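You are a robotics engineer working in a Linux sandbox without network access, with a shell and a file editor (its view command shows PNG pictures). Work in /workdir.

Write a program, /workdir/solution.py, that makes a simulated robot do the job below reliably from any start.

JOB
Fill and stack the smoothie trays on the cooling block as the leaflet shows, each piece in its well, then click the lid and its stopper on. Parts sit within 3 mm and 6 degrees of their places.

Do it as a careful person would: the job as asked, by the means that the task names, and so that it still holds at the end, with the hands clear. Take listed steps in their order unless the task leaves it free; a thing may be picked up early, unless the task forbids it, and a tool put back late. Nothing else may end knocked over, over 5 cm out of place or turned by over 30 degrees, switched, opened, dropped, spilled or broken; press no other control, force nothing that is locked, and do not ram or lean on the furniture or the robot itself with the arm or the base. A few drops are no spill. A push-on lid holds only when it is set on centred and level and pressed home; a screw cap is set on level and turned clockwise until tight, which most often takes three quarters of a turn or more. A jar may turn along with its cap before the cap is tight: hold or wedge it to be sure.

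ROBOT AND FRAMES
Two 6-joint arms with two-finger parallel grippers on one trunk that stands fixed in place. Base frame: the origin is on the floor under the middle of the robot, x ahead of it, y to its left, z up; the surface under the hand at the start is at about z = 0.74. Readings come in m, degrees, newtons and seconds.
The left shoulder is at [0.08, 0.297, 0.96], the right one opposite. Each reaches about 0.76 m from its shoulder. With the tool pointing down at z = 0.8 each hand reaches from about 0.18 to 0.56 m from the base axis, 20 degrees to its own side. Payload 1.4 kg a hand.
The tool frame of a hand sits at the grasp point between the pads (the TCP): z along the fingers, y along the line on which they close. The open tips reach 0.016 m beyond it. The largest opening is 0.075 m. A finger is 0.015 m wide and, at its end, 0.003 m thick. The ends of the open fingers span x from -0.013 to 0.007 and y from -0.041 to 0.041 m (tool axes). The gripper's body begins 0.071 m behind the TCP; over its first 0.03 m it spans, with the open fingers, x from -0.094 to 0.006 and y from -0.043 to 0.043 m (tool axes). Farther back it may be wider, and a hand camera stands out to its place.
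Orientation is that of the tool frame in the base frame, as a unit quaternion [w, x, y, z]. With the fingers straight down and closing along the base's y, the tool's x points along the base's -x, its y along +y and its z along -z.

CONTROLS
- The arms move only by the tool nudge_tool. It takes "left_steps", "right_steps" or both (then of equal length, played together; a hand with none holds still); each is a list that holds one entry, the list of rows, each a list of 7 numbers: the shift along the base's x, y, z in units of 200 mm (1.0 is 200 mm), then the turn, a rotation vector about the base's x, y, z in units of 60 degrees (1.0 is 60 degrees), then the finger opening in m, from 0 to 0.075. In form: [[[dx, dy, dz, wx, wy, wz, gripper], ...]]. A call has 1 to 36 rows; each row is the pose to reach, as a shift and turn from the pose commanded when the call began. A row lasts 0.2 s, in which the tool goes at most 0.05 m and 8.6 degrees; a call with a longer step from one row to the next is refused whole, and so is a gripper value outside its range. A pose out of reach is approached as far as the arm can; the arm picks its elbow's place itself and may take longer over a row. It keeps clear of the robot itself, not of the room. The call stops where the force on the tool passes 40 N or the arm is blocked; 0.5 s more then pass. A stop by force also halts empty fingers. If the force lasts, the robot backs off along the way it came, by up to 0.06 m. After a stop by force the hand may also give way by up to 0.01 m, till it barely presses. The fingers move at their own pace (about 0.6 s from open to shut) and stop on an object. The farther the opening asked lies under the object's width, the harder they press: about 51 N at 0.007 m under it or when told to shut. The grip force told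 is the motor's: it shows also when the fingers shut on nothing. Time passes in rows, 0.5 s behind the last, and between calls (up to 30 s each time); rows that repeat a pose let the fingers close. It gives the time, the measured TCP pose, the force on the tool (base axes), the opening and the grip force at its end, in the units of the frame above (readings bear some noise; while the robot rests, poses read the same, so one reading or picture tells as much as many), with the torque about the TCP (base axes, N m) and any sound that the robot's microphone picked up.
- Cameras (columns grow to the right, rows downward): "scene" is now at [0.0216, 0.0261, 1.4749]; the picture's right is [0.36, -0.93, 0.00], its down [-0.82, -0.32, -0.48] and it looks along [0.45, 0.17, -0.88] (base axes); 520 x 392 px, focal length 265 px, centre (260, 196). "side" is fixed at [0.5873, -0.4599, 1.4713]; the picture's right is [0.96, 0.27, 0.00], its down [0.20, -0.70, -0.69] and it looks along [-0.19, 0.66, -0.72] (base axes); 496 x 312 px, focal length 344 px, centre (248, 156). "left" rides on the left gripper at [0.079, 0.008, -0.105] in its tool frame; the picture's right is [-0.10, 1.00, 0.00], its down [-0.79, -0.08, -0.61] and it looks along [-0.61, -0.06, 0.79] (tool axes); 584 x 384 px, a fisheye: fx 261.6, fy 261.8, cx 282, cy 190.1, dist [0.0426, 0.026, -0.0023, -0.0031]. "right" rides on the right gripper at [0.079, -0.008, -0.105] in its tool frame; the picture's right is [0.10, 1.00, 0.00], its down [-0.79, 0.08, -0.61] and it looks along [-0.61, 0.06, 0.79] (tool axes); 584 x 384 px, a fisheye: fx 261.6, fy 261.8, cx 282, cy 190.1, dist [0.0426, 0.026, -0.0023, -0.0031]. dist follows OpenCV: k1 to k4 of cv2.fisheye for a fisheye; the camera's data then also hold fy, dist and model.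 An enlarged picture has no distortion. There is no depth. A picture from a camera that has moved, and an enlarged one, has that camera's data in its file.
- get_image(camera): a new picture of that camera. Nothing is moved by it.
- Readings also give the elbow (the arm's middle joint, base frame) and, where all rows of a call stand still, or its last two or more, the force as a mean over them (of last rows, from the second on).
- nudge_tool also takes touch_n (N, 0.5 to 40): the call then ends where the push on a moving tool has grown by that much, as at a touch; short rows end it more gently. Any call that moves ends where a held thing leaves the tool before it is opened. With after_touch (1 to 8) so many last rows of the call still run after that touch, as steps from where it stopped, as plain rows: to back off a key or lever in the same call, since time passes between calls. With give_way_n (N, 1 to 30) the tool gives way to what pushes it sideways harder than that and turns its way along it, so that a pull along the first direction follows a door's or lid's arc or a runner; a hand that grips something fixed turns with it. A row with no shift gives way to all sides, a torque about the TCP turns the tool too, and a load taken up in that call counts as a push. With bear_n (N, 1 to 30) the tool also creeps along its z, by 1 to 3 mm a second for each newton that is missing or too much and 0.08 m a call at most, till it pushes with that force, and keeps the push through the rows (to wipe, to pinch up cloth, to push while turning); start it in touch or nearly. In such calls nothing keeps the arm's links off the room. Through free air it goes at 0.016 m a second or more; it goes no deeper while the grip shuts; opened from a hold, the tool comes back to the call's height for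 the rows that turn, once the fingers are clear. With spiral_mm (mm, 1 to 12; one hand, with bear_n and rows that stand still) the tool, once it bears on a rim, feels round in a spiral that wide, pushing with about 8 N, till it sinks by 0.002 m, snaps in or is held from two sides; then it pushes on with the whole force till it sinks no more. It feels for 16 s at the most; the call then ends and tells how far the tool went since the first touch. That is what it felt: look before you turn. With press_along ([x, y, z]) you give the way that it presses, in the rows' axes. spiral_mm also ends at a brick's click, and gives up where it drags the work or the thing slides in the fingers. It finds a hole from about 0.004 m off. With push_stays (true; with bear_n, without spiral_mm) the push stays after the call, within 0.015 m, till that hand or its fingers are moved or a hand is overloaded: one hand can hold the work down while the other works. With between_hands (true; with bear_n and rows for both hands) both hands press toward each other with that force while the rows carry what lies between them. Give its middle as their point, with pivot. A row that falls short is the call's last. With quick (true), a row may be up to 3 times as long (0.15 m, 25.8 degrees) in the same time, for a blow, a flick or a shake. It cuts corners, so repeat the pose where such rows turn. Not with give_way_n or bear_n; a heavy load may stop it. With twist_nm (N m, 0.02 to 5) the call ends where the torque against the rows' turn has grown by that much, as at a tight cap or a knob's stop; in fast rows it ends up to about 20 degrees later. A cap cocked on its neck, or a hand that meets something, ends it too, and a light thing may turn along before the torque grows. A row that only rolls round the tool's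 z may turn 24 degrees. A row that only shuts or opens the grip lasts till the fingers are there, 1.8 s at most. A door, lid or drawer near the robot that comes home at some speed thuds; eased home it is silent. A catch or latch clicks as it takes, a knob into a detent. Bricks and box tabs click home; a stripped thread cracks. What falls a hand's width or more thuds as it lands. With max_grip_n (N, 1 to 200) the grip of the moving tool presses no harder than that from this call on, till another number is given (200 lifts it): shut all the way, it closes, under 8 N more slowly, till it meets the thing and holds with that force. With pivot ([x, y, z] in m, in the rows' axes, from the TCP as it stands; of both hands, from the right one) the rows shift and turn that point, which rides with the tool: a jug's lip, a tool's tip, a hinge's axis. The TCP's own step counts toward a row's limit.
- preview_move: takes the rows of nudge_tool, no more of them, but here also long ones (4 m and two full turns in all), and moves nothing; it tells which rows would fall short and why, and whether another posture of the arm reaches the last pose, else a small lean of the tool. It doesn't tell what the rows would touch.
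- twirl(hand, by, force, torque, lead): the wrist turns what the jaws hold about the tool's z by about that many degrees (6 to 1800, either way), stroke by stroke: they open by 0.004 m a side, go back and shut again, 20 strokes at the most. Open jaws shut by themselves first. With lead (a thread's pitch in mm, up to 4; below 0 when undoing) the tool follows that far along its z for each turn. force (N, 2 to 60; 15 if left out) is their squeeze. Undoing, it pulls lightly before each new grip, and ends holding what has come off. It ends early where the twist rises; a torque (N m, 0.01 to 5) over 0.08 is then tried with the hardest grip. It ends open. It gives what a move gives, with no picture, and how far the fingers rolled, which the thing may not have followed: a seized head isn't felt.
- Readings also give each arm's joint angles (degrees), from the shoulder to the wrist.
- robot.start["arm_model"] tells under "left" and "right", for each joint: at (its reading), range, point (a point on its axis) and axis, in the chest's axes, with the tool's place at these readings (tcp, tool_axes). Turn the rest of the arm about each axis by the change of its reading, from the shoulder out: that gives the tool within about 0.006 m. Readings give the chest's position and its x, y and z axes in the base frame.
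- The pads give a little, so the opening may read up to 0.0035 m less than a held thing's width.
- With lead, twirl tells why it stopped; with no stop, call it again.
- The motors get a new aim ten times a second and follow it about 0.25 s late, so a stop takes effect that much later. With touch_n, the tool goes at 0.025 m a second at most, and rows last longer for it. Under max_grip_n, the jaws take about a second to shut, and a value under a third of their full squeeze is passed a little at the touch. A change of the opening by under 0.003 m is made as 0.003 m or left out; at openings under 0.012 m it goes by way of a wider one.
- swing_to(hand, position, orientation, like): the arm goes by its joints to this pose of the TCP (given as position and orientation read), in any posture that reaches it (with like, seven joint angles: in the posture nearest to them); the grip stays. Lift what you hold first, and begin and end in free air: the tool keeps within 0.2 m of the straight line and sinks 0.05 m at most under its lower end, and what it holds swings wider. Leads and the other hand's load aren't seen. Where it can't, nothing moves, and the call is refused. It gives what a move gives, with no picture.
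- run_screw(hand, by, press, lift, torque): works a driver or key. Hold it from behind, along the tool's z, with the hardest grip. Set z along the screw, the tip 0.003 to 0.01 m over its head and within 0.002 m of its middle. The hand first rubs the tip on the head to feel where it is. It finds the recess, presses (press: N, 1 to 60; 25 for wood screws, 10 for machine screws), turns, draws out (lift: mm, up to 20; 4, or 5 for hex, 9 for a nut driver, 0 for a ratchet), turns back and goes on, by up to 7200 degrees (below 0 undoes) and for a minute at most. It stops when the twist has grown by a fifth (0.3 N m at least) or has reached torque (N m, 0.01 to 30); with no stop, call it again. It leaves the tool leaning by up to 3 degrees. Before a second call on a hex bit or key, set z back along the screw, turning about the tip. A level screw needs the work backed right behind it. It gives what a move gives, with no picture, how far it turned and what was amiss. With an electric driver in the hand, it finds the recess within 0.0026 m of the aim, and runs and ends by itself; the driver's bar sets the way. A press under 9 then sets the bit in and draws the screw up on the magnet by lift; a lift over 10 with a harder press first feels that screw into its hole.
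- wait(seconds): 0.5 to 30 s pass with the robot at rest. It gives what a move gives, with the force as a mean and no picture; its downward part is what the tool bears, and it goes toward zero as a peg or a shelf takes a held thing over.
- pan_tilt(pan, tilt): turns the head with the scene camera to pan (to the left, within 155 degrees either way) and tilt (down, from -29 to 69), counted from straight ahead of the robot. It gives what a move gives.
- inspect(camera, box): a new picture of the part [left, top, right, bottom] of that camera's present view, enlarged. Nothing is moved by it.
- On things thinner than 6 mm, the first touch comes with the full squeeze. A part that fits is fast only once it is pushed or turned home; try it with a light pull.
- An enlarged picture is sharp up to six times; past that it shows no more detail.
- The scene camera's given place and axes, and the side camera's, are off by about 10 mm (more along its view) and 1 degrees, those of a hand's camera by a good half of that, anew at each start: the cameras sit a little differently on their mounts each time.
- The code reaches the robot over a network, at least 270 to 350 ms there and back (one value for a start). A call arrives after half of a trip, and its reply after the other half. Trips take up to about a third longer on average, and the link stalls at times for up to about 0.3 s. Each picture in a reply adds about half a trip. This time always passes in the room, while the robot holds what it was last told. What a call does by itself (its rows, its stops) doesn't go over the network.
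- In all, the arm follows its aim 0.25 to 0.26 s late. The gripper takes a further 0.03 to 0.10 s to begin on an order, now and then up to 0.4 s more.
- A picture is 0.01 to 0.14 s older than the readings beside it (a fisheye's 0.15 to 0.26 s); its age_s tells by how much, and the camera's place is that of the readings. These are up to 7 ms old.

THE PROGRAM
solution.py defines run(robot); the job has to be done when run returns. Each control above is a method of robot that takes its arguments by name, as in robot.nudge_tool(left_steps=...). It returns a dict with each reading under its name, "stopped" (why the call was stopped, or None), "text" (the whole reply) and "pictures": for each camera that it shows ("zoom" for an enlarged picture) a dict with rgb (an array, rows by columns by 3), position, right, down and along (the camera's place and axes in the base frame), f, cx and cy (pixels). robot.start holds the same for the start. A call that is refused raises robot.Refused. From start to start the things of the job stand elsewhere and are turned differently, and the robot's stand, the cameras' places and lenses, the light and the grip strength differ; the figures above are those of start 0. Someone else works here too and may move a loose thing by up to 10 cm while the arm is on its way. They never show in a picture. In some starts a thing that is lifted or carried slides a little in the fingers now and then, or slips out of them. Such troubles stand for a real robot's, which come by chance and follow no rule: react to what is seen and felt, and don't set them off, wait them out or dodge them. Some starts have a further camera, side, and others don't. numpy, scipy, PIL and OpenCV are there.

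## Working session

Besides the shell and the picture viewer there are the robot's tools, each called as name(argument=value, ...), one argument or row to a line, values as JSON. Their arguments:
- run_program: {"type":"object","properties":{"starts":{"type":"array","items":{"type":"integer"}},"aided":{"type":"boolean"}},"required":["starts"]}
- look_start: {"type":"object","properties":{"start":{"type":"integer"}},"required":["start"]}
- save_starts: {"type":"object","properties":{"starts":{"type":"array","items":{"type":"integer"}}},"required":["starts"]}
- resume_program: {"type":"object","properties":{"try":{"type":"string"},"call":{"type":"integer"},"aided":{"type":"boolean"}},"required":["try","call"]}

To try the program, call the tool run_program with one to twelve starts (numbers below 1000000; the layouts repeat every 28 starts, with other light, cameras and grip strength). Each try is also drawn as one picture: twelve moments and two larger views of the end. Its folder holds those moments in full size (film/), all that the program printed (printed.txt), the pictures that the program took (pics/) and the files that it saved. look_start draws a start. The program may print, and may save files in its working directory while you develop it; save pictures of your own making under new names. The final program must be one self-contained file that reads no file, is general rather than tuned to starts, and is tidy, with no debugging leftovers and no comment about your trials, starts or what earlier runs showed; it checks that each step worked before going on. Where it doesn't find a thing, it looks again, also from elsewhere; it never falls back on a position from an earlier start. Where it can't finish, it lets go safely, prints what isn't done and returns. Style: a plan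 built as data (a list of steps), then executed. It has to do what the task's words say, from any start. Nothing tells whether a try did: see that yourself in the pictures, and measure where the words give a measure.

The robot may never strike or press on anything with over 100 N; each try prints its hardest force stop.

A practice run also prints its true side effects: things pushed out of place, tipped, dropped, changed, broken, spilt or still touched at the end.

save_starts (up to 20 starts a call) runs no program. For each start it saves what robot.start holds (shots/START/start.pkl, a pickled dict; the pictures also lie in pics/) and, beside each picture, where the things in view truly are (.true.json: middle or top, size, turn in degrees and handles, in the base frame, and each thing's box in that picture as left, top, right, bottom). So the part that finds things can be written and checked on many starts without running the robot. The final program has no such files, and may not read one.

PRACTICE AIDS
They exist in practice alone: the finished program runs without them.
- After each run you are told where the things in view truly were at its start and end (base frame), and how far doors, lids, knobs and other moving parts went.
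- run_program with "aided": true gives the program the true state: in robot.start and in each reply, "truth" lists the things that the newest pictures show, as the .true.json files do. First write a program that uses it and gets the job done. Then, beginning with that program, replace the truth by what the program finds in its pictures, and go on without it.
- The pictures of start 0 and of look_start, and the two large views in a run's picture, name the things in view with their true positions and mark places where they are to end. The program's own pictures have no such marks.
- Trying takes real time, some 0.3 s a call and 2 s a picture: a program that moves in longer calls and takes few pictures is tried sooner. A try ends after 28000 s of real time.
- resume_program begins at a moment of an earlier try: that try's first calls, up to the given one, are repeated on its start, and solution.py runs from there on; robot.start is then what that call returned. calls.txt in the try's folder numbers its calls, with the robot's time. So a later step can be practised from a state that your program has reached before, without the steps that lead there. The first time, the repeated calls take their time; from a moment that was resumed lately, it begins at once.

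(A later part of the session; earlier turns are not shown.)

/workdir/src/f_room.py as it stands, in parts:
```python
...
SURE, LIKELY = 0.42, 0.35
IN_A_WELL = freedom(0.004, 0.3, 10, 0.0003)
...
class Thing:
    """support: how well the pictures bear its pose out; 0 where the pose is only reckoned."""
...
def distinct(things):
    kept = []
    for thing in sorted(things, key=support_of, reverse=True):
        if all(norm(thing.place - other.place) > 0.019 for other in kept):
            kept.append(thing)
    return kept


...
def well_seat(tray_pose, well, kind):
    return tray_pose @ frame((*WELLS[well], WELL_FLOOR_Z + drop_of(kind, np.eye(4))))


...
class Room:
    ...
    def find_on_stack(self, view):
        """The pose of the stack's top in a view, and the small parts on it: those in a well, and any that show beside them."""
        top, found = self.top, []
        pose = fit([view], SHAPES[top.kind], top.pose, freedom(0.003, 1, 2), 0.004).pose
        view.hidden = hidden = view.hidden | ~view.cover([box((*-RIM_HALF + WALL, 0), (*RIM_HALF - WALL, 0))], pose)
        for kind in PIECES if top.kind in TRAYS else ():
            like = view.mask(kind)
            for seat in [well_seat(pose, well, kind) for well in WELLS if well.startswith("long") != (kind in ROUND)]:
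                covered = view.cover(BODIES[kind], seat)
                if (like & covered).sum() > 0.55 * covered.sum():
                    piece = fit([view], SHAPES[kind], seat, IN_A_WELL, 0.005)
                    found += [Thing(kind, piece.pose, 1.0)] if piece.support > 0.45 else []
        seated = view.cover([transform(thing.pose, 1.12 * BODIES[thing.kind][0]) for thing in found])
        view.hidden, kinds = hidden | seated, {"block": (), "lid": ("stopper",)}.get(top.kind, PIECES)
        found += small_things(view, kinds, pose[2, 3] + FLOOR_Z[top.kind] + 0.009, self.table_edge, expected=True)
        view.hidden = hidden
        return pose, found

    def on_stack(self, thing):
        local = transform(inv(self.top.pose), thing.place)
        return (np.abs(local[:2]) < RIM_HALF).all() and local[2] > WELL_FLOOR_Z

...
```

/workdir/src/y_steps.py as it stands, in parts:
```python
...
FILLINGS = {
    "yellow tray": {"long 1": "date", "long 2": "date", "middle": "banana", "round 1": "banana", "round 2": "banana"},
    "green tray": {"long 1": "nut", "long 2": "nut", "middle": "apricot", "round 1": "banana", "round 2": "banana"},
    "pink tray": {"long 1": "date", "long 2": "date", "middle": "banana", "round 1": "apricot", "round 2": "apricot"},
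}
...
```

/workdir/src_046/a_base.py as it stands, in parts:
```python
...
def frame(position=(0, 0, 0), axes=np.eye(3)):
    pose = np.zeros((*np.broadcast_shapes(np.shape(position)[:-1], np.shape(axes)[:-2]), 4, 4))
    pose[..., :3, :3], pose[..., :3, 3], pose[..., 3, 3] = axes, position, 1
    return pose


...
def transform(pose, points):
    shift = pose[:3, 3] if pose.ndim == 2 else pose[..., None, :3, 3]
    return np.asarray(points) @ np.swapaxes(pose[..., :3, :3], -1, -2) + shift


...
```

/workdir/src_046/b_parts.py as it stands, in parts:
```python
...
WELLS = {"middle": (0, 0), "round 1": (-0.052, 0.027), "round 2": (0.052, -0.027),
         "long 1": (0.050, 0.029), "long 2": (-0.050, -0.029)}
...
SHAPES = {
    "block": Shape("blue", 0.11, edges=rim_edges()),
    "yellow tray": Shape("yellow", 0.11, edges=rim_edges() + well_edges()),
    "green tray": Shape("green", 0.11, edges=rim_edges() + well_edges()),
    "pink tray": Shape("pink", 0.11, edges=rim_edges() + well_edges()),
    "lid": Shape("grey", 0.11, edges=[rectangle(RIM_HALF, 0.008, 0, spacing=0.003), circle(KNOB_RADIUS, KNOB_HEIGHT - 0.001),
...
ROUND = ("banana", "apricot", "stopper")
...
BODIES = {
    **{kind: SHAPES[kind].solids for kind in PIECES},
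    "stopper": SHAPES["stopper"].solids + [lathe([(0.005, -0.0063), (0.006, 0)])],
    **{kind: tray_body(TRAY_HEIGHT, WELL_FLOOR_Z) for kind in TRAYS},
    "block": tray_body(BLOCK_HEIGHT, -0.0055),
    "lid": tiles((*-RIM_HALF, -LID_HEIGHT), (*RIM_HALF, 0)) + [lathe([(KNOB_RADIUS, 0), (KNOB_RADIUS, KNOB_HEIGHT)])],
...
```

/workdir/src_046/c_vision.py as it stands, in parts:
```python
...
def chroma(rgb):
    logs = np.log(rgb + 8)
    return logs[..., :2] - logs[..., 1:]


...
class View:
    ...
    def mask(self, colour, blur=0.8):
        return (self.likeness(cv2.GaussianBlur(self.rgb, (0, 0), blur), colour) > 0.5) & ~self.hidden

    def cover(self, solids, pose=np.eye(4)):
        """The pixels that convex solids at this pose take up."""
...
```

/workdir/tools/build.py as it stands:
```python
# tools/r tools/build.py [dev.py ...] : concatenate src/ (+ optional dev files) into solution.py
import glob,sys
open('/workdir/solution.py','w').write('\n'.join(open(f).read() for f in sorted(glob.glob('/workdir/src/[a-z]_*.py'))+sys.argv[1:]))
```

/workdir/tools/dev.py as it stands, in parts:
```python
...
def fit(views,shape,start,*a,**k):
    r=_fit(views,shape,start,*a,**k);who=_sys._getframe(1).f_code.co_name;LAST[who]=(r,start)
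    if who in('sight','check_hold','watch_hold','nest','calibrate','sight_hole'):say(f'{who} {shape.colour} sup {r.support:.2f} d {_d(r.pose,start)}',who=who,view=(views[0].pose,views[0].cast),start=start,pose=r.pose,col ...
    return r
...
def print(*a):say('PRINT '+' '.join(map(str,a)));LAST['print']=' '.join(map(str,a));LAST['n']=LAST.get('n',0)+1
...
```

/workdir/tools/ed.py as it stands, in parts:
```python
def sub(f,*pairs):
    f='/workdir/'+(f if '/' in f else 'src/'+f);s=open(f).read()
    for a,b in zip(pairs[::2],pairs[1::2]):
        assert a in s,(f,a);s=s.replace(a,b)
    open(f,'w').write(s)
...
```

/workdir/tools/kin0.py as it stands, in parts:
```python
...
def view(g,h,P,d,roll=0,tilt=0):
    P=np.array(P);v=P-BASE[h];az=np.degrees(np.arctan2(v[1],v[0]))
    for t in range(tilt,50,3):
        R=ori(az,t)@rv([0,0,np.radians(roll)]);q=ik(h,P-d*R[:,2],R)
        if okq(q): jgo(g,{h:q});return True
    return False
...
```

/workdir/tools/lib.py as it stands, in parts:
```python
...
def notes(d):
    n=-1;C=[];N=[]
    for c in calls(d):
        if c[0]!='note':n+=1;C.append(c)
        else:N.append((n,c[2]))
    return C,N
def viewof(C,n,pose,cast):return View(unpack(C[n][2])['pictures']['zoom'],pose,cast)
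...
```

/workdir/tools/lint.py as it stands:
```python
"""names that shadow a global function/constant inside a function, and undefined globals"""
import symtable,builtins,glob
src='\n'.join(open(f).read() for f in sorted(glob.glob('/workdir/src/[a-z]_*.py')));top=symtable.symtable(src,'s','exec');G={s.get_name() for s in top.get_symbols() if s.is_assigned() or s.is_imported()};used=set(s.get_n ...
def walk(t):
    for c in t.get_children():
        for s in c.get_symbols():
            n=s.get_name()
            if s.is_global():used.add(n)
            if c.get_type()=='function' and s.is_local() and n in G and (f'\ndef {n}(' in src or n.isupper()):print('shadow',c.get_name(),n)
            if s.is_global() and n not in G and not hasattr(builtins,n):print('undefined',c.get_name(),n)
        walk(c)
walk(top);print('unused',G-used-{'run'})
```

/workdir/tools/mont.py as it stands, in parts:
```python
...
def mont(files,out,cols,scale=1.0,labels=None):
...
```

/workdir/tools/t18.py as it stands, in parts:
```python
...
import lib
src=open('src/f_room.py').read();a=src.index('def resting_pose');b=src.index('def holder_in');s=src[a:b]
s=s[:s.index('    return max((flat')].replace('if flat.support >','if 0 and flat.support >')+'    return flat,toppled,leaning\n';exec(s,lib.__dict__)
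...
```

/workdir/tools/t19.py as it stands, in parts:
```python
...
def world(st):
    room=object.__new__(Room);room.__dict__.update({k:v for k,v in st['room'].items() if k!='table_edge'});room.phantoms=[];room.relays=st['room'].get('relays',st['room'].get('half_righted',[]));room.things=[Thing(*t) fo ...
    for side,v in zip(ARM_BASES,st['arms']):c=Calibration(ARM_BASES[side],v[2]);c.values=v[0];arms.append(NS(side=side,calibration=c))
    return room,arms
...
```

```bash
cd /workdir; cat > tools/t30.py <<'E'
from t19 import *
# find_on_stack replay vs truth
def check(d):
    C,N=notes(d);done=set();tot=0;out=[]
    for n,k in N:
        if k.get('who')!='survey' or k['stack_view'] in done:continue
        sv=k['stack_view'];done.add(sv);st=k['state'];room,arms=world(st)
        v=viewof(C,sv,room.eye,st['cast']);pose,F=room.find_on_stack(v);F=distinct([f for f in F if f.support>LIKELY]);tot+=1
        T=C[sv][2].get('truth') or []
        top=[t for t in T if t['size'][0]>.15 and (room.top.kind.split()[0] in t['name'])]
        if not top:out.append(f'{sv} no top');continue
        top=top[0];off=pose[:3,3]-np.add(top['centre'],[0,0,top['size'][2]/2 if room.top.kind!='lid' else -0.0035]);
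        S=[t for t in T if t['size'][0]<.05 and room.on_stack(Thing('x',frame(np.add(t['centre'],off))))]
        used=set()
        for f in F:
            m=[i for i,t in enumerate(S) if f.kind in t['name'] and norm((np.add(t['centre'],off)-f.place)[:2])<.012]
            if m:used.add(m[0])
            else:out.append(f'{sv} FALSE {f.kind} {f.support:.2f} {(transform(inv(pose),f.place)*1e3).round()}')
            if m and f.support<1:out.append(f'{sv} stray {f.kind} {f.support:.2f}')
        for i,t in enumerate(S):
            if i not in used:out.append(f"{sv} MISS {t['name']} {(transform(inv(pose),np.add(t['centre'],off))*1e3).round()} tilt {t['tilt']}")
    print(d,tot,*out,sep=' | ')
for r in sys.argv[1:]:
    for d in sorted(glob.glob(f'runs/{r}*')):check(d[5:])
E
time tools/r tools/t30.py 046 045
```

```text
046_start295 | 45 | 120 FALSE date 1.00 [ 51.  29. -21.] | 154 FALSE date 1.00 [ 51.  29. -21.] | 177 FALSE date 1.00 [ 51.  29. -21.] | 211 FALSE date 1.00 [ 51.  29. -21.] | 249 FALSE date 1.00 [ 51.  29. -21.] | 278 FALSE date 1.00 [ 50.  31. -21.] | 278 stray banana 0.65 | 435 FALSE apricot 1.00 [  0.  -1. -21.] | 464 FALSE apricot 1.00 [  0.  -1. -21.] | 501 FALSE apricot 1.00 [  0.  -1. -21.] | 615 FALSE date 1.00 [ 49.  28. -21.] | 646 FALSE date 1.00 [ 49.  29. -21.] | 677 FALSE date 1.00 [ 49.  29. -21.] | 699 FALSE date 1.00 [ 49.  28. -21.] | 727 FALSE date 1.00 [ 49.  28. -21.] | 759 FALSE date 1.00 [ 49.  28. -21.] | 793 FALSE date 1.00 [ 48.  29. -21.] | 818 FALSE date 1.00 [ 48.  29. -21.] | 852 FALSE date 1.00 [ 48.  29. -21.] | 884 FALSE date 1.00 [ 48.  29. -21.] | 907 FALSE date 1.00 [ 48.  29. -21.] | 945 MISS large date [-50. -29. -20.] tilt 0 | 945 MISS dried apricot [ 52. -27. -22.] tilt 0 | 945 MISS banana round [ -1.   0. -19.] tilt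 0 | 945 MISS dried apricot [-54.  28. -19.] tilt 0 | 969 MISS large date [-50. -29. -20.] tilt 0 | 969 MISS dried apricot [ 52. -26. -23.] tilt 0 | 969 MISS banana round [ -1.   0. -19.] tilt 0 | 969 MISS dried apricot [-54.  28. -19.] tilt 0 | 991 MISS large date [-50. -29. -20.] tilt 0 | 991 MISS dried apricot [ 52. -27. -22.] tilt 0 | 991 MISS banana round [ -2.  -0. -19.] tilt 0 | 991 MISS dried apricot [-54.  28. -19.] tilt 0 | 1015 MISS large date [-50. -29. -20.] tilt 0 | 1015 MISS dried apricot [ 52. -27. -22.] tilt 0 | 1015 MISS banana round [ -1.  -0. -19.] tilt 0 | 1015 MISS dried apricot [-54.  28. -20.] tilt 0 | 1038 MISS large date [-51. -29. -20.] tilt 0 | 1038 MISS dried apricot [ 52. -27. -22.] tilt 0 | 1038 MISS banana round [ -2.  -0. -19.] tilt 0 | 1038 MISS dried apricot [-54.  28. -19.] tilt 0 | 1062 MISS large date [-51. -29. -20.] tilt 0 | 1062 MISS dried apricot [ 52. -27. -22.] tilt 0 | 1062 MISS banana round [ -2.  -0. -19.] tilt 0 | 1062 MISS dried apricot [-54.  28. -20.] tilt 0 | 1083 MISS large date [-51. -29. -20.] tilt 0 | 1083 MISS dried apricot [ 52. -27. -23.] tilt 0 | 1083 MISS banana round [ -2.  -0. -19.] tilt 0 | 1083 MISS dried apricot [-54.  28. -19.] tilt 0 | 1109 MISS large date [-51. -29. -20.] tilt 0 | 1109 MISS dried apricot [ 52. -27. -23.] tilt 0 | 1109 MISS banana round [ -2.  -0. -19.] tilt 0 | 1109 MISS dried apricot [-54.  28. -19.] tilt 0 | 1135 MISS large date [-51. -29. -20.] tilt 0 | 1135 MISS dried apricot [ 52. -27. -23.] tilt 0 | 1135 MISS banana round [ -2.  -0. -19.] tilt 0 | 1135 MISS dried apricot [-54.  28. -19.] tilt 0 | 1159 MISS large date [-51. -29. -20.] tilt 0 | 1159 MISS dried apricot [ 52. -27. -23.] tilt 0 | 1159 MISS banana round [ -2.  -0. -19.] tilt 0 | 1159 MISS dried apricot [-54.  28. -19.]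 tilt 0 | 1184 MISS large date [-51. -29. -20.] tilt 0 | 1184 MISS dried apricot [ 52. -27. -23.] tilt 0 | 1184 MISS banana round [ -2.  -0. -19.] tilt 0 | 1184 MISS dried apricot [-54.  28. -19.] tilt 0 | 1208 MISS large date [-51. -29. -20.] tilt 0 | 1208 MISS dried apricot [ 52. -27. -23.] tilt 0 | 1208 MISS banana round [ -2.  -0. -19.] tilt 0 | 1208 MISS dried apricot [-54.  28. -19.] tilt 0 | 1233 MISS large date [-51. -29. -19.] tilt 0 | 1233 MISS dried apricot [ 52. -27. -23.] tilt 0 | 1233 MISS banana round [ -2.  -0. -19.] tilt 0 | 1233 MISS dried apricot [-54.  28. -19.] tilt 0 | 1258 MISS large date [-51. -29. -19.] tilt 0 | 1258 MISS dried apricot [ 52. -27. -23.] tilt 0 | 1258 MISS banana round [ -2.  -0. -19.] tilt 0 | 1258 MISS dried apricot [-54.  28. -19.] tilt 0 | 1283 MISS large date [-51. -29. -19.] tilt 0 | 1283 MISS dried apricot [ 52. -27. -23.] tilt 0 | 1283 MISS banana round [ -2.  -0. -19.] tilt 0 | 1283 MISS dried apricot [-54.  28. -19.] tilt 0
046_start298 | 28 | 114 FALSE date 1.00 [ 51.  29. -21.] | 147 FALSE date 1.00 [ 51.  29. -21.] | 180 FALSE date 1.00 [ 51.  29. -21.] | 213 FALSE date 1.00 [ 51.  29. -21.] | 252 FALSE date 1.00 [ 50.  29. -21.] | 465 FALSE apricot 1.00 [ -0.  -0. -21.] | 500 FALSE apricot 1.00 [ -0.  -0. -21.] | 534 FALSE apricot 1.00 [ -0.  -0. -21.] | 624 FALSE date 1.00 [ 50.  29. -21.] | 662 FALSE date 1.00 [ 50.  29. -21.] | 692 FALSE date 1.00 [ 50.  29. -21.] | 730 FALSE date 1.00 [ 50.  29. -21.] | 762 FALSE date 1.00 [ 50.  29. -21.] | 785 FALSE date 1.00 [ 50.  29. -21.] | 819 no top | 840 no top | 880 no top
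046_start301 | 35 | 130 FALSE date 1.00 [ 48.  29. -21.] | 164 FALSE date 1.00 [ 49.  29. -21.] | 193 FALSE date 1.00 [ 49.  30. -21.] | 222 FALSE date 1.00 [ 49.  29. -21.] | 258 FALSE date 1.00 [ 49.  29. -21.] | 277 FALSE date 1.00 [ 49.  29. -21.] | 312 FALSE date 1.00 [ 49.  29. -21.] | 344 FALSE date 1.00 [ 49.  29. -21.] | 384 FALSE date 1.00 [ 49.  29. -21.] | 418 FALSE date 1.00 [ 49.  29. -21.] | 517 stray nut 0.54 | 543 stray nut 0.53 | 581 stray nut 0.56 | 581 stray nut 0.52 | 617 FALSE apricot 1.00 [  0.   1. -21.] | 617 stray nut 0.54 | 617 stray nut 0.53 | 652 FALSE apricot 1.00 [  0.   1. -21.] | 652 stray nut 0.54 | 687 FALSE apricot 1.00 [  0.   1. -21.] | 687 stray nut 0.55 | 687 stray nut 0.55 | 842 FALSE date 1.00 [-50. -31. -21.] | 874 FALSE date 1.00 [-50. -31. -21.] | 903 FALSE date 1.00 [-50. -31. -21.] | 938 FALSE date 1.00 [-50. -31. -21.] | 973 FALSE date 1.00 [-50. -31. -21.] | 1005 FALSE date 1.00 [-50. -31. -21.] | 1041 FALSE date 1.00 [-50. -31. -21.] | 1083 no top | 1109 no top | 1144 no top
046_start302 | 28 | 128 FALSE date 1.00 [ 50.  28. -21.] | 168 FALSE date 1.00 [ 50.  28. -21.] | 203 FALSE date 1.00 [ 50.  28. -21.] | 234 FALSE date 1.00 [ 50.  28. -21.] | 268 FALSE date 1.00 [ 50.  28. -21.] | 303 FALSE date 1.00 [ 50.  28. -21.] | 397 stray nut 0.57 | 428 stray nut 0.57 | 458 FALSE apricot 1.00 [ -0.  -0. -21.] | 458 stray nut 0.58 | 490 FALSE apricot 1.00 [ -0.  -0. -21.] | 490 stray nut 0.58 | 524 FALSE apricot 1.00 [ -0.  -0. -21.] | 725 FALSE date 1.00 [-50. -29. -21.] | 762 FALSE date 1.00 [-50. -29. -21.] | 804 FALSE date 1.00 [-50. -29. -21.] | 829 FALSE date 1.00 [-51. -28. -21.] | 867 FALSE date 1.00 [-51. -28. -21.] | 908 no top | 947 no top
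046_start303 | 152 | 126 FALSE date 1.00 [ 52.  32. -21.] | 158 FALSE date 1.00 [ 50.  30. -21.] | 197 FALSE date 1.00 [ 50.  30. -21.] | 234 FALSE date 1.00 [ 50.  30. -21.] | 275 FALSE date 1.00 [ 50.  30. -21.] | 306 FALSE date 1.00 [ 50.  30. -21.] | 684 FALSE date 1.00 [ 51.  30. -21.] | 694 FALSE date 1.00 [ 51.  31. -21.] | 705 FALSE date 1.00 [ 51.  30. -21.] | 717 FALSE date 1.00 [ 51.  30. -21.] | 728 FALSE date 1.00 [ 51.  31. -21.] | 739 FALSE date 1.00 [ 51.  30. -21.] | 769 FALSE date 1.00 [ 51.  30. -21.] | 796 FALSE date 1.00 [ 51.  30. -21.] | 827 FALSE date 1.00 [ 51.  30. -21.] | 848 FALSE date 1.00 [ 51.  30. -21.] | 882 FALSE date 1.00 [ 51.  31. -21.] | 921 FALSE date 1.00 [ 51.  31. -21.] | 954 FALSE apricot 1.00 [-53.  29. -21.] | 954 FALSE date 1.00 [ 51.  31. -21.] | 991 FALSE apricot 1.00 [-53.  28. -21.] | 991 FALSE date 1.00 [ 51.  31. -21.] | 1014 FALSE apricot 1.00 [-54.  29. -21.] | 1014 FALSE date 1.00 [ 51.  31. -21.] | 1014 stray apricot 0.59 | 1043 FALSE apricot 1.00 [-54.  29. -21.] | 1043 FALSE date 1.00 [ 51.  31. -21.] | 1043 stray apricot 0.59 | 1051 FALSE apricot 1.00 [-54.  29. -21.] | 1051 FALSE date 1.00 [ 51.  31. -21.] | 1051 stray apricot 0.60 | 1059 FALSE apricot 1.00 [-54.  29. -21.] | 1059 FALSE date 1.00 [ 51.  31. -21.] | 1059 stray apricot 0.60 | 1067 FALSE apricot 1.00 [-54.  29. -21.] | 1067 FALSE date 1.00 [ 51.  31. -21.] | 1067 stray apricot 0.59 | 1075 FALSE apricot 1.00 [-54.  29. -21.] | 1075 FALSE date 1.00 [ 51.  31. -21.] | 1075 stray apricot 0.59 | 1084 FALSE apricot 1.00 [-54.  29. -21.] | 1084 FALSE date 1.00 [ 51.  31. -21.] | 1084 stray apricot 0.59 | 1094 FALSE apricot 1.00 [-54.  29. -21.] | 1094 FALSE date 1.00 [ 51.  31. -21.] | 1094 stray apricot 0.59 | 1102 FALSE apricot 1.00 [-54.  29. -21.] | 1102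 FALSE date 1.00 [ 51.  31. -21.] | 1102 stray apricot 0.59 | 1110 FALSE apricot 1.00 [-54.  29. -21.] | 1110 FALSE date 1.00 [ 51.  31. -21.] | 1110 stray apricot 0.59 | 1139 FALSE apricot 1.00 [-54.  29. -21.] | 1139 FALSE date 1.00 [ 51.  31. -21.] | 1139 stray apricot 0.59 | 1146 FALSE apricot 1.00 [-54.  29. -21.] | 1146 FALSE date 1.00 [ 51.  31. -21.] | 1146 stray apricot 0.59 | 1154 FALSE apricot 1.00 [-54.  29. -21.] | 1154 FALSE date 1.00 [ 51.  31. -21.] | 1154 stray apricot 0.59 | 1162 FALSE apricot 1.00 [-54.  29. -21.] | 1162 FALSE date 1.00 [ 51.  31. -21.] | 1162 stray apricot 0.59 | 1169 FALSE apricot 1.00 [-54.  29. -21.] | 1169 FALSE date 1.00 [ 51.  31. -21.] | 1169 stray apricot 0.59 | 1178 FALSE apricot 1.00 [-54.  29. -21.] | 1178 FALSE date 1.00 [ 51.  31. -21.] | 1178 stray apricot 0.60 | 1188 FALSE apricot 1.00 [-54.  29. -21.] | 1188 FALSE date 1.00 [ 51.  31. -21.] | 1188 stray apricot 0.59 | 1196 FALSE apricot 1.00 [-54.  29. -21.] | 1196 FALSE date 1.00 [ 51.  31. -21.] | 1196 stray apricot 0.59 | 1204 FALSE apricot 1.00 [-54.  29. -21.] | 1204 FALSE date 1.00 [ 51.  31. -21.] | 1204 stray apricot 0.59 | 1233 FALSE apricot 1.00 [-54.  29. -21.] | 1233 FALSE date 1.00 [ 51.  31. -21.] | 1233 stray apricot 0.60 | 1241 FALSE apricot 1.00 [-54.  29. -21.] | 1241 FALSE date 1.00 [ 51.  31. -21.] | 1241 stray apricot 0.60 | 1249 FALSE apricot 1.00 [-54.  29. -21.] | 1249 FALSE date 1.00 [ 51.  31. -21.] | 1249 stray apricot 0.60 | 1257 FALSE apricot 1.00 [-54.  29. -21.] | 1257 FALSE date 1.00 [ 51.  31. -21.] | 1257 stray apricot 0.60 | 1265 FALSE apricot 1.00 [-54.  29. -21.] | 1265 FALSE date 1.00 [ 51.  30. -21.] | 1265 stray apricot 0.61 | 1274 FALSE apricot 1.00 [-54.  29. -21.] | 1274 FALSE date 1.00 [ 51.  31. -21.] | 1274 stray apricot 0.60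 | 1284 FALSE apricot 1.00 [-54.  29. -21.] | 1284 FALSE date 1.00 [ 51.  31. -21.] | 1284 stray apricot 0.60 | 1292 FALSE apricot 1.00 [-54.  29. -21.] | 1292 FALSE date 1.00 [ 51.  31. -21.] | 1292 stray apricot 0.60 | 1300 FALSE apricot 1.00 [-54.  29. -21.] | 1300 FALSE date 1.00 [ 51.  31. -21.] | 1300 stray apricot 0.60 | 1329 FALSE apricot 1.00 [-54.  29. -21.] | 1329 FALSE date 1.00 [ 51.  31. -21.] | 1329 stray apricot 0.59 | 1337 FALSE apricot 1.00 [-54.  29. -21.] | 1337 FALSE date 1.00 [ 51.  30. -21.] | 1337 stray apricot 0.60 | 1345 FALSE apricot 1.00 [-54.  29. -21.] | 1345 FALSE date 1.00 [ 51.  31. -21.] | 1345 stray apricot 0.59 | 1352 FALSE apricot 1.00 [-54.  29. -21.] | 1352 FALSE date 1.00 [ 51.  31. -21.] | 1352 stray apricot 0.60 | 1360 FALSE apricot 1.00 [-54.  29. -21.] | 1360 FALSE date 1.00 [ 51.  31. -21.] | 1360 stray apricot 0.59 | 1369 FALSE apricot 1.00 [-54.  29. -21.] | 1369 FALSE date 1.00 [ 51.  30. -21.] | 1369 stray apricot 0.59 | 1378 FALSE apricot 1.00 [-54.  29. -21.] | 1378 FALSE date 1.00 [ 51.  31. -21.] | 1378 stray apricot 0.59 | 1386 FALSE apricot 1.00 [-54.  29. -21.] | 1386 FALSE date 1.00 [ 51.  31. -21.] | 1386 stray apricot 0.59 | 1394 FALSE apricot 1.00 [-54.  29. -21.] | 1394 FALSE date 1.00 [ 51.  30. -21.] | 1394 stray apricot 0.59 | 1423 FALSE apricot 1.00 [-54.  29. -21.] | 1423 FALSE date 1.00 [ 51.  31. -21.] | 1423 stray apricot 0.60 | 1431 FALSE apricot 1.00 [-54.  29. -21.] | 1431 FALSE date 1.00 [ 51.  31. -21.] | 1431 stray apricot 0.60 | 1439 FALSE apricot 1.00 [-54.  29. -21.] | 1439 FALSE date 1.00 [ 51.  31. -21.] | 1439 stray apricot 0.60 | 1447 FALSE apricot 1.00 [-54.  29. -21.] | 1447 FALSE date 1.00 [ 51.  31. -21.] | 1447 stray apricot 0.59 | 1455 FALSE apricot 1.00 [-54.  29. -21.] | 1455 FALSE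 date 1.00 [ 51.  31. -21.] | 1455 stray apricot 0.60 | 1464 FALSE apricot 1.00 [-54.  29. -21.] | 1464 FALSE date 1.00 [ 51.  31. -21.] | 1464 stray apricot 0.59 | 1474 FALSE apricot 1.00 [-54.  29. -21.] | 1474 FALSE date 1.00 [ 51.  31. -21.] | 1474 stray apricot 0.60 | 1481 FALSE apricot 1.00 [-54.  29. -21.] | 1481 FALSE date 1.00 [ 51.  31. -21.] | 1481 stray apricot 0.60 | 1489 FALSE apricot 1.00 [-54.  29. -21.] | 1489 FALSE date 1.00 [ 51.  31. -21.] | 1489 stray apricot 0.60 | 1518 FALSE apricot 1.00 [-54.  29. -21.] | 1518 FALSE date 1.00 [ 51.  30. -21.] | 1518 stray apricot 0.60 | 1526 FALSE apricot 1.00 [-54.  29. -21.] | 1526 FALSE date 1.00 [ 51.  31. -21.] | 1526 stray apricot 0.59 | 1534 FALSE apricot 1.00 [-54.  29. -21.] | 1534 FALSE date 1.00 [ 51.  31. -21.] | 1534 stray apricot 0.60 | 1542 FALSE apricot 1.00 [-54.  29. -21.] | 1542 FALSE date 1.00 [ 51.  31. -21.] | 1542 stray apricot 0.60 | 1550 FALSE apricot 1.00 [-54.  29. -21.] | 1550 FALSE date 1.00 [ 51.  31. -21.] | 1550 stray apricot 0.60 | 1559 FALSE apricot 1.00 [-54.  29. -21.] | 1559 FALSE date 1.00 [ 51.  31. -21.] | 1559 stray apricot 0.60 | 1569 FALSE apricot 1.00 [-54.  29. -21.] | 1569 FALSE date 1.00 [ 51.  31. -21.] | 1569 stray apricot 0.60 | 1577 FALSE apricot 1.00 [-54.  29. -21.] | 1577 FALSE date 1.00 [ 51.  31. -21.] | 1577 stray apricot 0.60 | 1585 FALSE apricot 1.00 [-54.  29. -21.] | 1585 FALSE date 1.00 [ 51.  31. -21.] | 1585 stray apricot 0.60 | 1614 FALSE apricot 1.00 [-54.  29. -21.] | 1614 FALSE date 1.00 [ 51.  31. -21.] | 1614 stray apricot 0.59 | 1622 FALSE apricot 1.00 [-54.  29. -21.] | 1622 FALSE date 1.00 [ 51.  31. -21.] | 1622 stray apricot 0.60 | 1630 FALSE apricot 1.00 [-54.  29. -21.] | 1630 FALSE date 1.00 [ 51.  31. -21.] | 1630 stray apricot 0.59 | 1638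 FALSE apricot 1.00 [-54.  29. -21.] | 1638 FALSE date 1.00 [ 51.  31. -21.] | 1638 stray apricot 0.60 | 1646 FALSE apricot 1.00 [-54.  29. -21.] | 1646 FALSE date 1.00 [ 51.  31. -21.] | 1646 stray apricot 0.60 | 1655 FALSE apricot 1.00 [-54.  29. -21.] | 1655 FALSE date 1.00 [ 51.  31. -21.] | 1655 stray apricot 0.59 | 1665 FALSE apricot 1.00 [-54.  29. -21.] | 1665 FALSE date 1.00 [ 51.  31. -21.] | 1665 stray apricot 0.59 | 1673 FALSE apricot 1.00 [-54.  29. -21.] | 1673 FALSE date 1.00 [ 51.  31. -21.] | 1673 stray apricot 0.59 | 1681 FALSE apricot 1.00 [-54.  29. -21.] | 1681 FALSE date 1.00 [ 51.  31. -21.] | 1681 stray apricot 0.59 | 1710 FALSE apricot 1.00 [-54.  29. -21.] | 1710 FALSE date 1.00 [ 51.  31. -21.] | 1710 stray apricot 0.59 | 1718 FALSE apricot 1.00 [-54.  29. -21.] | 1718 FALSE date 1.00 [ 51.  30. -21.] | 1718 stray apricot 0.60 | 1726 FALSE apricot 1.00 [-54.  29. -21.] | 1726 FALSE date 1.00 [ 51.  30. -21.] | 1726 stray apricot 0.60 | 1734 FALSE apricot 1.00 [-54.  29. -21.] | 1734 FALSE date 1.00 [ 51.  31. -21.] | 1734 stray apricot 0.60 | 1742 FALSE apricot 1.00 [-54.  29. -21.] | 1742 FALSE date 1.00 [ 51.  31. -21.] | 1742 stray apricot 0.59 | 1751 FALSE apricot 1.00 [-54.  29. -21.] | 1751 FALSE date 1.00 [ 51.  31. -21.] | 1751 stray apricot 0.59 | 1761 FALSE apricot 1.00 [-54.  29. -21.] | 1761 FALSE date 1.00 [ 51.  31. -21.] | 1761 stray apricot 0.59 | 1769 FALSE apricot 1.00 [-54.  29. -21.] | 1769 FALSE date 1.00 [ 51.  31. -21.] | 1769 stray apricot 0.60 | 1777 FALSE apricot 1.00 [-54.  29. -21.] | 1777 FALSE date 1.00 [ 51.  31. -21.] | 1777 stray apricot 0.59 | 1806 FALSE apricot 1.00 [-54.  29. -21.] | 1806 FALSE date 1.00 [ 51.  31. -21.] | 1806 stray apricot 0.60 | 1814 FALSE apricot 1.00 [-54.  29. -21.] | 1814 FALSE date 1.00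 [ 51.  30. -21.] | 1814 stray apricot 0.59 | 1822 FALSE apricot 1.00 [-54.  29. -21.] | 1822 FALSE date 1.00 [ 51.  31. -21.] | 1822 stray apricot 0.59 | 1830 FALSE apricot 1.00 [-54.  29. -21.] | 1830 FALSE date 1.00 [ 51.  30. -21.] | 1830 stray apricot 0.59 | 1838 FALSE apricot 1.00 [-54.  29. -21.] | 1838 FALSE date 1.00 [ 51.  31. -21.] | 1838 stray apricot 0.59 | 1847 FALSE apricot 1.00 [-54.  29. -21.] | 1847 FALSE date 1.00 [ 51.  31. -21.] | 1847 stray apricot 0.59 | 1857 FALSE apricot 1.00 [-54.  29. -21.] | 1857 FALSE date 1.00 [ 51.  30. -21.] | 1857 stray apricot 0.59 | 1865 FALSE apricot 1.00 [-54.  29. -21.] | 1865 FALSE date 1.00 [ 51.  31. -21.] | 1865 stray apricot 0.60 | 1873 FALSE apricot 1.00 [-54.  29. -21.] | 1873 FALSE date 1.00 [ 51.  31. -21.] | 1873 stray apricot 0.59 | 1902 FALSE apricot 1.00 [-54.  29. -21.] | 1902 FALSE date 1.00 [ 51.  30. -21.] | 1902 stray apricot 0.60 | 1911 FALSE apricot 1.00 [-54.  29. -21.] | 1911 FALSE date 1.00 [ 51.  31. -21.] | 1911 stray apricot 0.60 | 1919 FALSE apricot 1.00 [-54.  29. -21.] | 1919 FALSE date 1.00 [ 51.  30. -21.] | 1919 stray apricot 0.60 | 1927 FALSE apricot 1.00 [-54.  29. -21.] | 1927 FALSE date 1.00 [ 51.  30. -21.] | 1927 stray apricot 0.59 | 1934 FALSE apricot 1.00 [-54.  29. -21.] | 1934 FALSE date 1.00 [ 51.  31. -21.] | 1934 stray apricot 0.59 | 1943 FALSE apricot 1.00 [-54.  29. -21.] | 1943 FALSE date 1.00 [ 51.  30. -21.] | 1943 stray apricot 0.59 | 1954 FALSE apricot 1.00 [-54.  29. -21.] | 1954 FALSE date 1.00 [ 51.  31. -21.] | 1954 stray apricot 0.60 | 1962 FALSE apricot 1.00 [-54.  29. -21.] | 1962 FALSE date 1.00 [ 51.  30. -21.] | 1962 stray apricot 0.59 | 1970 FALSE apricot 1.00 [-54.  29. -21.] | 1970 FALSE date 1.00 [ 51.  30. -21.] | 1970 stray apricot 0.59 | 1999 FALSE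 apricot 1.00 [-54.  29. -21.] | 1999 FALSE date 1.00 [ 51.  30. -21.] | 1999 stray apricot 0.60 | 2007 FALSE apricot 1.00 [-54.  29. -21.] | 2007 FALSE date 1.00 [ 51.  31. -21.] | 2007 stray apricot 0.59 | 2015 FALSE apricot 1.00 [-54.  29. -21.] | 2015 FALSE date 1.00 [ 51.  31. -21.] | 2015 stray apricot 0.59 | 2023 FALSE apricot 1.00 [-54.  29. -21.] | 2023 FALSE date 1.00 [ 51.  31. -21.] | 2023 stray apricot 0.59 | 2031 FALSE apricot 1.00 [-54.  29. -21.] | 2031 FALSE date 1.00 [ 51.  31. -21.] | 2031 stray apricot 0.59 | 2040 FALSE apricot 1.00 [-54.  29. -21.] | 2040 FALSE date 1.00 [ 51.  31. -21.] | 2040 stray apricot 0.59 | 2050 FALSE apricot 1.00 [-54.  29. -21.] | 2050 FALSE date 1.00 [ 51.  31. -21.] | 2050 stray apricot 0.59 | 2058 FALSE apricot 1.00 [-54.  29. -21.] | 2058 FALSE date 1.00 [ 51.  31. -21.] | 2058 stray apricot 0.59 | 2066 FALSE apricot 1.00 [-54.  29. -21.] | 2066 FALSE date 1.00 [ 51.  31. -21.] | 2066 stray apricot 0.59 | 2095 FALSE apricot 1.00 [-54.  29. -21.] | 2095 FALSE date 1.00 [ 51.  31. -21.] | 2095 stray apricot 0.59 | 2103 FALSE apricot 1.00 [-54.  29. -21.] | 2103 FALSE date 1.00 [ 51.  30. -21.] | 2103 stray apricot 0.59 | 2111 FALSE apricot 1.00 [-54.  29. -21.] | 2111 FALSE date 1.00 [ 51.  30. -21.] | 2111 stray apricot 0.59 | 2119 FALSE apricot 1.00 [-54.  29. -21.] | 2119 FALSE date 1.00 [ 51.  30. -21.] | 2119 stray apricot 0.59 | 2127 FALSE apricot 1.00 [-54.  29. -21.] | 2127 FALSE date 1.00 [ 51.  31. -21.] | 2127 stray apricot 0.59 | 2136 FALSE apricot 1.00 [-54.  29. -21.] | 2136 FALSE date 1.00 [ 51.  30. -21.] | 2136 stray apricot 0.59 | 2146 FALSE apricot 1.00 [-54.  29. -21.] | 2146 FALSE date 1.00 [ 51.  31. -21.] | 2146 stray apricot 0.59 | 2154 FALSE apricot 1.00 [-54.  29. -21.] | 2154 FALSE date 1.00 [ 51.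  30. -21.] | 2154 stray apricot 0.59 | 2162 FALSE apricot 1.00 [-54.  29. -21.] | 2162 FALSE date 1.00 [ 51.  30. -21.] | 2162 stray apricot 0.59 | 2191 FALSE apricot 1.00 [-54.  29. -21.] | 2191 FALSE date 1.00 [ 51.  31. -21.] | 2191 stray apricot 0.59 | 2199 FALSE apricot 1.00 [-54.  29. -21.] | 2199 FALSE date 1.00 [ 51.  31. -21.] | 2199 stray apricot 0.59 | 2206 FALSE apricot 1.00 [-54.  29. -21.] | 2206 FALSE date 1.00 [ 51.  31. -21.] | 2206 stray apricot 0.59 | 2214 FALSE apricot 1.00 [-54.  29. -21.] | 2214 FALSE date 1.00 [ 51.  31. -21.] | 2214 stray apricot 0.59 | 2222 FALSE apricot 1.00 [-54.  29. -21.] | 2222 FALSE date 1.00 [ 51.  31. -21.] | 2222 stray apricot 0.59 | 2231 FALSE apricot 1.00 [-54.  29. -21.] | 2231 FALSE date 1.00 [ 51.  31. -21.] | 2231 stray apricot 0.59 | 2241 FALSE apricot 1.00 [-54.  29. -21.] | 2241 FALSE date 1.00 [ 51.  31. -21.] | 2241 stray apricot 0.59 | 2249 FALSE apricot 1.00 [-54.  29. -21.] | 2249 FALSE date 1.00 [ 51.  31. -21.] | 2249 stray apricot 0.59 | 2257 FALSE apricot 1.00 [-54.  29. -21.] | 2257 FALSE date 1.00 [ 51.  31. -21.] | 2257 stray apricot 0.59
046_start305 | 28 | 127 FALSE date 1.00 [ 51.  30. -21.] | 161 FALSE date 1.00 [ 51.  30. -21.] | 195 FALSE date 1.00 [ 51.  30. -21.] | 230 FALSE date 1.00 [ 51.  30. -21.] | 265 FALSE date 1.00 [ 51.  30. -21.] | 342 stray nut 0.52 | 366 stray nut 0.52 | 401 stray nut 0.52 | 434 FALSE apricot 1.00 [ -1.   0. -21.] | 434 stray nut 0.55 | 470 FALSE apricot 1.00 [ -1.   0. -21.] | 470 stray nut 0.55 | 503 FALSE apricot 1.00 [ -1.   0. -21.] | 503 stray nut 0.55 | 539 FALSE apricot 1.00 [ -1.   0. -21.] | 669 FALSE date 1.00 [-49. -29. -21.] | 702 FALSE date 1.00 [-49. -29. -21.] | 732 FALSE date 1.00 [-49. -29. -21.] | 765 FALSE date 1.00 [-49. -29. -21.] | 765 stray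 banana 0.49 | 804 FALSE date 1.00 [-49. -29. -21.] | 804 stray banana 0.50 | 841 FALSE date 1.00 [-49. -29. -21.] | 876 no top | 906 no top | 943 no top
046_start307 | 39 | 137 FALSE date 1.00 [ 50.  30. -21.] | 178 FALSE date 1.00 [ 50.  30. -21.] | 211 FALSE date 1.00 [ 50.  30. -21.] | 249 FALSE date 1.00 [ 50.  30. -21.] | 269 FALSE date 1.00 [ 50.  30. -21.] | 309 FALSE date 1.00 [ 50.  30. -21.] | 347 FALSE date 1.00 [ 50.  30. -21.] | 486 stray nut 0.56 | 524 stray nut 0.58 | 561 stray nut 0.59 | 602 stray nut 0.60 | 888 FALSE date 1.00 [-49. -29. -21.] | 925 FALSE date 1.00 [-49. -29. -21.] | 976 FALSE date 1.00 [-49. -29. -21.] | 976 stray banana 0.46 | 1018 FALSE apricot 1.00 [-50.  25. -21.] | 1018 FALSE date 1.00 [-49. -29. -21.] | 1018 stray banana 0.46 | 1053 FALSE apricot 1.00 [-52.  28. -21.] | 1053 FALSE date 1.00 [-49. -29. -21.] | 1053 stray banana 0.46 | 1079 FALSE apricot 1.00 [-52.  28. -21.] | 1079 FALSE date 1.00 [-49. -29. -21.] | 1079 stray banana 0.46 | 1115 FALSE apricot 1.00 [-52.  28. -21.] | 1115 FALSE date 1.00 [-49. -29. -21.] | 1115 stray banana 0.46 | 1138 FALSE apricot 1.00 [-52.  28. -21.] | 1138 FALSE date 1.00 [-49. -29. -21.] | 1138 stray banana 0.46 | 1177 FALSE apricot 1.00 [-52.  29. -21.] | 1177 FALSE date 1.00 [-49. -29. -21.] | 1177 stray banana 0.46 | 1207 FALSE apricot 1.00 [-52.  29. -21.] | 1207 FALSE date 1.00 [-49. -29. -21.] | 1207 stray banana 0.46 | 1300 no top | 1328 no top | 1358 no top | 1402 no top
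046_start308 | 26 | 169 FALSE date 1.00 [-49. -28. -21.] | 200 FALSE date 1.00 [-49. -28. -21.] | 236 FALSE date 1.00 [-49. -28. -21.] | 275 FALSE date 1.00 [-49. -28. -21.] | 569 FALSE date 1.00 [ 50.  30. -21.] | 588 FALSE date 1.00 [ 50.  30. -21.] | 616 FALSE date 1.00 [ 50.  30. -21.] | 645 FALSE date 1.00 [ 50.  30. -21.] | 678 FALSE date 1.00 [ 50.  30. -21.] | 678 stray banana 0.44 | 709 FALSE date 1.00 [ 50.  30. -21.] | 709 stray banana 0.45 | 740 FALSE apricot 1.00 [ 51. -27. -21.] | 740 FALSE date 1.00 [ 51.  29. -21.] | 740 stray banana 0.45 | 778 no top | 802 no top | 842 no top
046_start309 | 24
046_start310 | 39 | 150 FALSE date 1.00 [ 49.  29. -21.] | 161 FALSE date 1.00 [ 49.  29. -21.] | 198 FALSE date 1.00 [ 49.  29. -21.] | 238 FALSE date 1.00 [ 49.  29. -21.] | 272 FALSE date 1.00 [ 49.  29. -21.] | 312 FALSE date 1.00 [ 49.  29. -21.] | 468 stray nut 0.54 | 503 FALSE apricot 1.00 [ -1.  -0. -21.] | 537 FALSE apricot 1.00 [ -1.  -0. -21.] | 557 FALSE apricot 1.00 [ -1.  -0. -21.] | 582 FALSE apricot 1.00 [ -1.  -1. -21.] | 598 FALSE apricot 1.00 [ -1.  -0. -21.] | 635 FALSE apricot 1.00 [ -1.  -0. -21.] | 856 FALSE date 1.00 [ 49.  30. -21.] | 887 FALSE date 1.00 [ 49.  30. -21.] | 914 FALSE date 1.00 [ 49.  30. -21.] | 950 FALSE date 1.00 [ 49.  30. -21.] | 992 FALSE date 1.00 [ 49.  30. -21.] | 992 stray banana 0.43 | 1034 FALSE date 1.00 [ 49.  30. -21.] | 1034 stray banana 0.43 | 1073 FALSE date 1.00 [ 49.  30. -21.] | 1073 stray banana 0.43 | 1107 FALSE date 1.00 [ 49.  30. -21.] | 1107 stray banana 0.43 | 1132 FALSE date 1.00 [ 49.  30. -21.] | 1132 stray banana 0.43 | 1175 no top | 1203 no top | 1237 no top
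046_start311 | 27 | 127 FALSE date 1.00 [ 50.  30. -21.] | 158 FALSE date 1.00 [ 50.  30. -21.] | 191 FALSE date 1.00 [ 50.  30. -21.] | 229 FALSE date 1.00 [ 50.  30. -21.] | 268 FALSE date 1.00 [ 50.  30. -21.] | 449 FALSE apricot 1.00 [ -1.  -1. -21.] | 482 FALSE apricot 1.00 [ -1.  -1. -21.] | 517 FALSE apricot 1.00 [ -1.  -1. -21.] | 652 FALSE date 1.00 [-50. -30. -21.] | 690 FALSE date 1.00 [-50. -30. -21.] | 722 FALSE date 1.00 [-50. -30. -21.] | 760 FALSE date 1.00 [-50. -30. -21.] | 787 FALSE date 1.00 [-50. -30. -21.] | 832 no top | 857 no top | 898 no top
046_start313 | 35 | 148 FALSE date 1.00 [ 48.  29. -21.] | 186 FALSE date 1.00 [ 48.  29. -21.] | 226 FALSE date 1.00 [ 48.  29. -21.] | 226 FALSE date 1.00 [-52. -29. -21.] | 252 FALSE date 1.00 [ 48.  29. -21.] | 252 FALSE date 1.00 [-52. -29. -21.] | 264 FALSE date 1.00 [ 48.  29. -21.] | 264 FALSE date 1.00 [-52. -29. -21.] | 296 FALSE date 1.00 [ 48.  29. -21.] | 296 FALSE date 1.00 [-52. -29. -21.] | 308 FALSE date 1.00 [ 48.  29. -21.] | 308 FALSE date 1.00 [-52. -29. -21.] | 343 FALSE date 1.00 [ 48.  29. -21.] | 343 FALSE date 1.00 [-52. -28. -21.] | 380 FALSE date 1.00 [ 48.  29. -21.] | 380 FALSE date 1.00 [-52. -29. -21.]
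045_start293 | 33 | 171 FALSE date 1.00 [-51. -29. -21.] | 192 FALSE date 1.00 [-51. -29. -21.] | 231 FALSE date 1.00 [-51. -29. -21.] | 252 FALSE date 1.00 [-51. -29. -21.] | 294 FALSE date 1.00 [-51. -29. -21.] | 318 FALSE date 1.00 [-51. -29. -21.] | 355 FALSE date 1.00 [-51. -29. -21.] | 377 FALSE date 1.00 [-51. -29. -21.] | 416 FALSE date 1.00 [-51. -29. -21.] | 576 stray nut 0.54 | 616 FALSE apricot 1.00 [  1.  -1. -21.] | 656 FALSE apricot 1.00 [  1.  -1. -21.] | 684 FALSE apricot 1.00 [  1.  -1. -21.] | 726 FALSE apricot 1.00 [  1.  -1. -21.] | 871 FALSE date 1.00 [-50. -29. -21.] | 905 FALSE date 1.00 [-50. -29. -21.] | 942 FALSE date 1.00 [-50. -29. -21.] | 977 FALSE date 1.00 [-50. -29. -21.] | 1004 FALSE date 1.00 [-50. -28. -21.] | 1043 no top | 1068 no top | 1107 no top
real	1m40.370s
user	1m25.086s
sys	0m15.080s
```

```bash
cd /workdir; tools/r <<'E'
from t19 import *
ims=[]
for d,sv,kind in (('046_start301',581,'nut'),('046_start305',342,'nut'),('046_start310',992,'banana'),('046_start308',678,'banana')):
    C,N=notes(d);st=[k['state'] for n,k in N if k.get('stack_view')==sv][0];room,arms=world(st);v=viewof(C,sv,room.eye,st['cast']);pose,F=room.find_on_stack(v)
    like=v.mask(kind)
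    for w in WELLS:
        if w.startswith('long')!=(kind in ROUND):
            seat=well_seat(pose,w,kind);c=v.cover(BODIES[kind],seat);f=fit([v],SHAPES[kind],seat,IN_A_WELL,.005)
            print(d[9:],w,round((like&c).sum()/c.sum(),2),round((like&c).sum()/(c&~v.hidden).sum(),2),round(f.support,2),np.median(chroma(v.rgb[c&~v.hidden])-v.cast,0))
    ims.append(v.rgb[...,::-1].astype(np.uint8))
mont(ims,'v/a.png',2,.7)
E
```

```text
301 long 1 0.52 0.52 0.53 [0.3  0.35]
301 long 2 0.54 0.54 0.56 [0.31 0.36]
305 long 1 0.49 0.49 0.68 [0.3  0.34]
305 long 2 0.0 0.0 0.01 [-0.46  0.45]
310 middle 0.47 0.47 0.39 [0.16 0.19]
310 round 1 0.0 0.0 0.01 [ 0.48 -0.18]
310 round 2 0.0 0.0 0.01 [ 0.5  -0.19]
308 middle 0.51 0.51 0.67 [0.14 0.22]
308 round 1 0.0 0.0 0.01 [ 0.5  -0.19]
308 round 2 0.0 0.0 0.01 [ 0.51 -0.2 ]
```

View /workdir/v/a.png

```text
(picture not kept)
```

```bash
cd /workdir; tools/r <<'E'
from ed import *
sub('f_room.py','''                covered = view.cover(BODIES[kind], seat)
                if (like & covered).sum() > 0.55 * covered.sum():
                    piece = fit([view], SHAPES[kind], seat, IN_A_WELL, 0.005)
                    found += [Thing(kind, piece.pose, 1.0)] if piece.support > 0.45 else []''','''                share = like[view.cover(BODIES[kind], seat)].sum() / (view.cover(BODIES[kind], seat).sum() + 1)
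                if share > 0.35:
                    piece = fit([view], SHAPES[kind], seat, IN_A_WELL, 0.005)
                    found += [Thing(kind, piece.pose, 1 + share)] if piece.support > 0.35 else []''')
sub('f_room.py','''                share = like[view.cover(BODIES[kind], seat)].sum() / (view.cover(BODIES[kind], seat).sum() + 1)
''','''                covered = view.cover(BODIES[kind], seat)
                share = (like & covered).sum() / (covered.sum() + 1)
''')
sub('tools/t30.py',"else:out.append(f'{sv} FALSE {f.kind} {f.support:.2f} {(transform(inv(pose),f.place)*1e3).round()}')","elif not(f.support>1 and any(kk==f.kind and norm(well_seat(pose,w,kk)[:3,3]-f.place)<.005 for w,kk in FILLINGS.get(room.top.kind,{}).items())):out.append(f'{sv} FALSE {f.kind} {f.support:.2f} {(transform(inv(pose),f.place)*1e3).round()}')",
"out.append(f'{sv} no top');continue","continue",
"    print(d,tot,*out,sep=' | ')","    D={}\n    for o in out:D.setdefault(' '.join(o.split()[1:3]),[]).append(o)\n    print(d[9:],tot,*[f'{v[0]} x{len(v)}' for v in D.values()][:5],sep=' | ')")
E
time tools/r tools/t30.py 046 045
```

```text
295 | 45 | 945 MISS large date [-50. -29. -20.] tilt 0 x15 | 945 MISS dried apricot [ 52. -27. -22.] tilt 0 x30 | 945 MISS banana round [ -1.   0. -19.] tilt 0 x15
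298 | 28
301 | 35
302 | 28
303 | 152 | 1014 stray apricot 0.59 x118
305 | 28
307 | 39
308 | 26
309 | 24
310 | 39
311 | 27
313 | 35
293 | 33
real	1m46.425s
user	1m30.551s
sys	0m15.412s
```

```bash
cd /workdir; tools/r tools/lint.py; tools/r tools/build.py; wc -l solution.py
```

```text
undefined top self
unused {'SIDE'}
2010 solution.py
```

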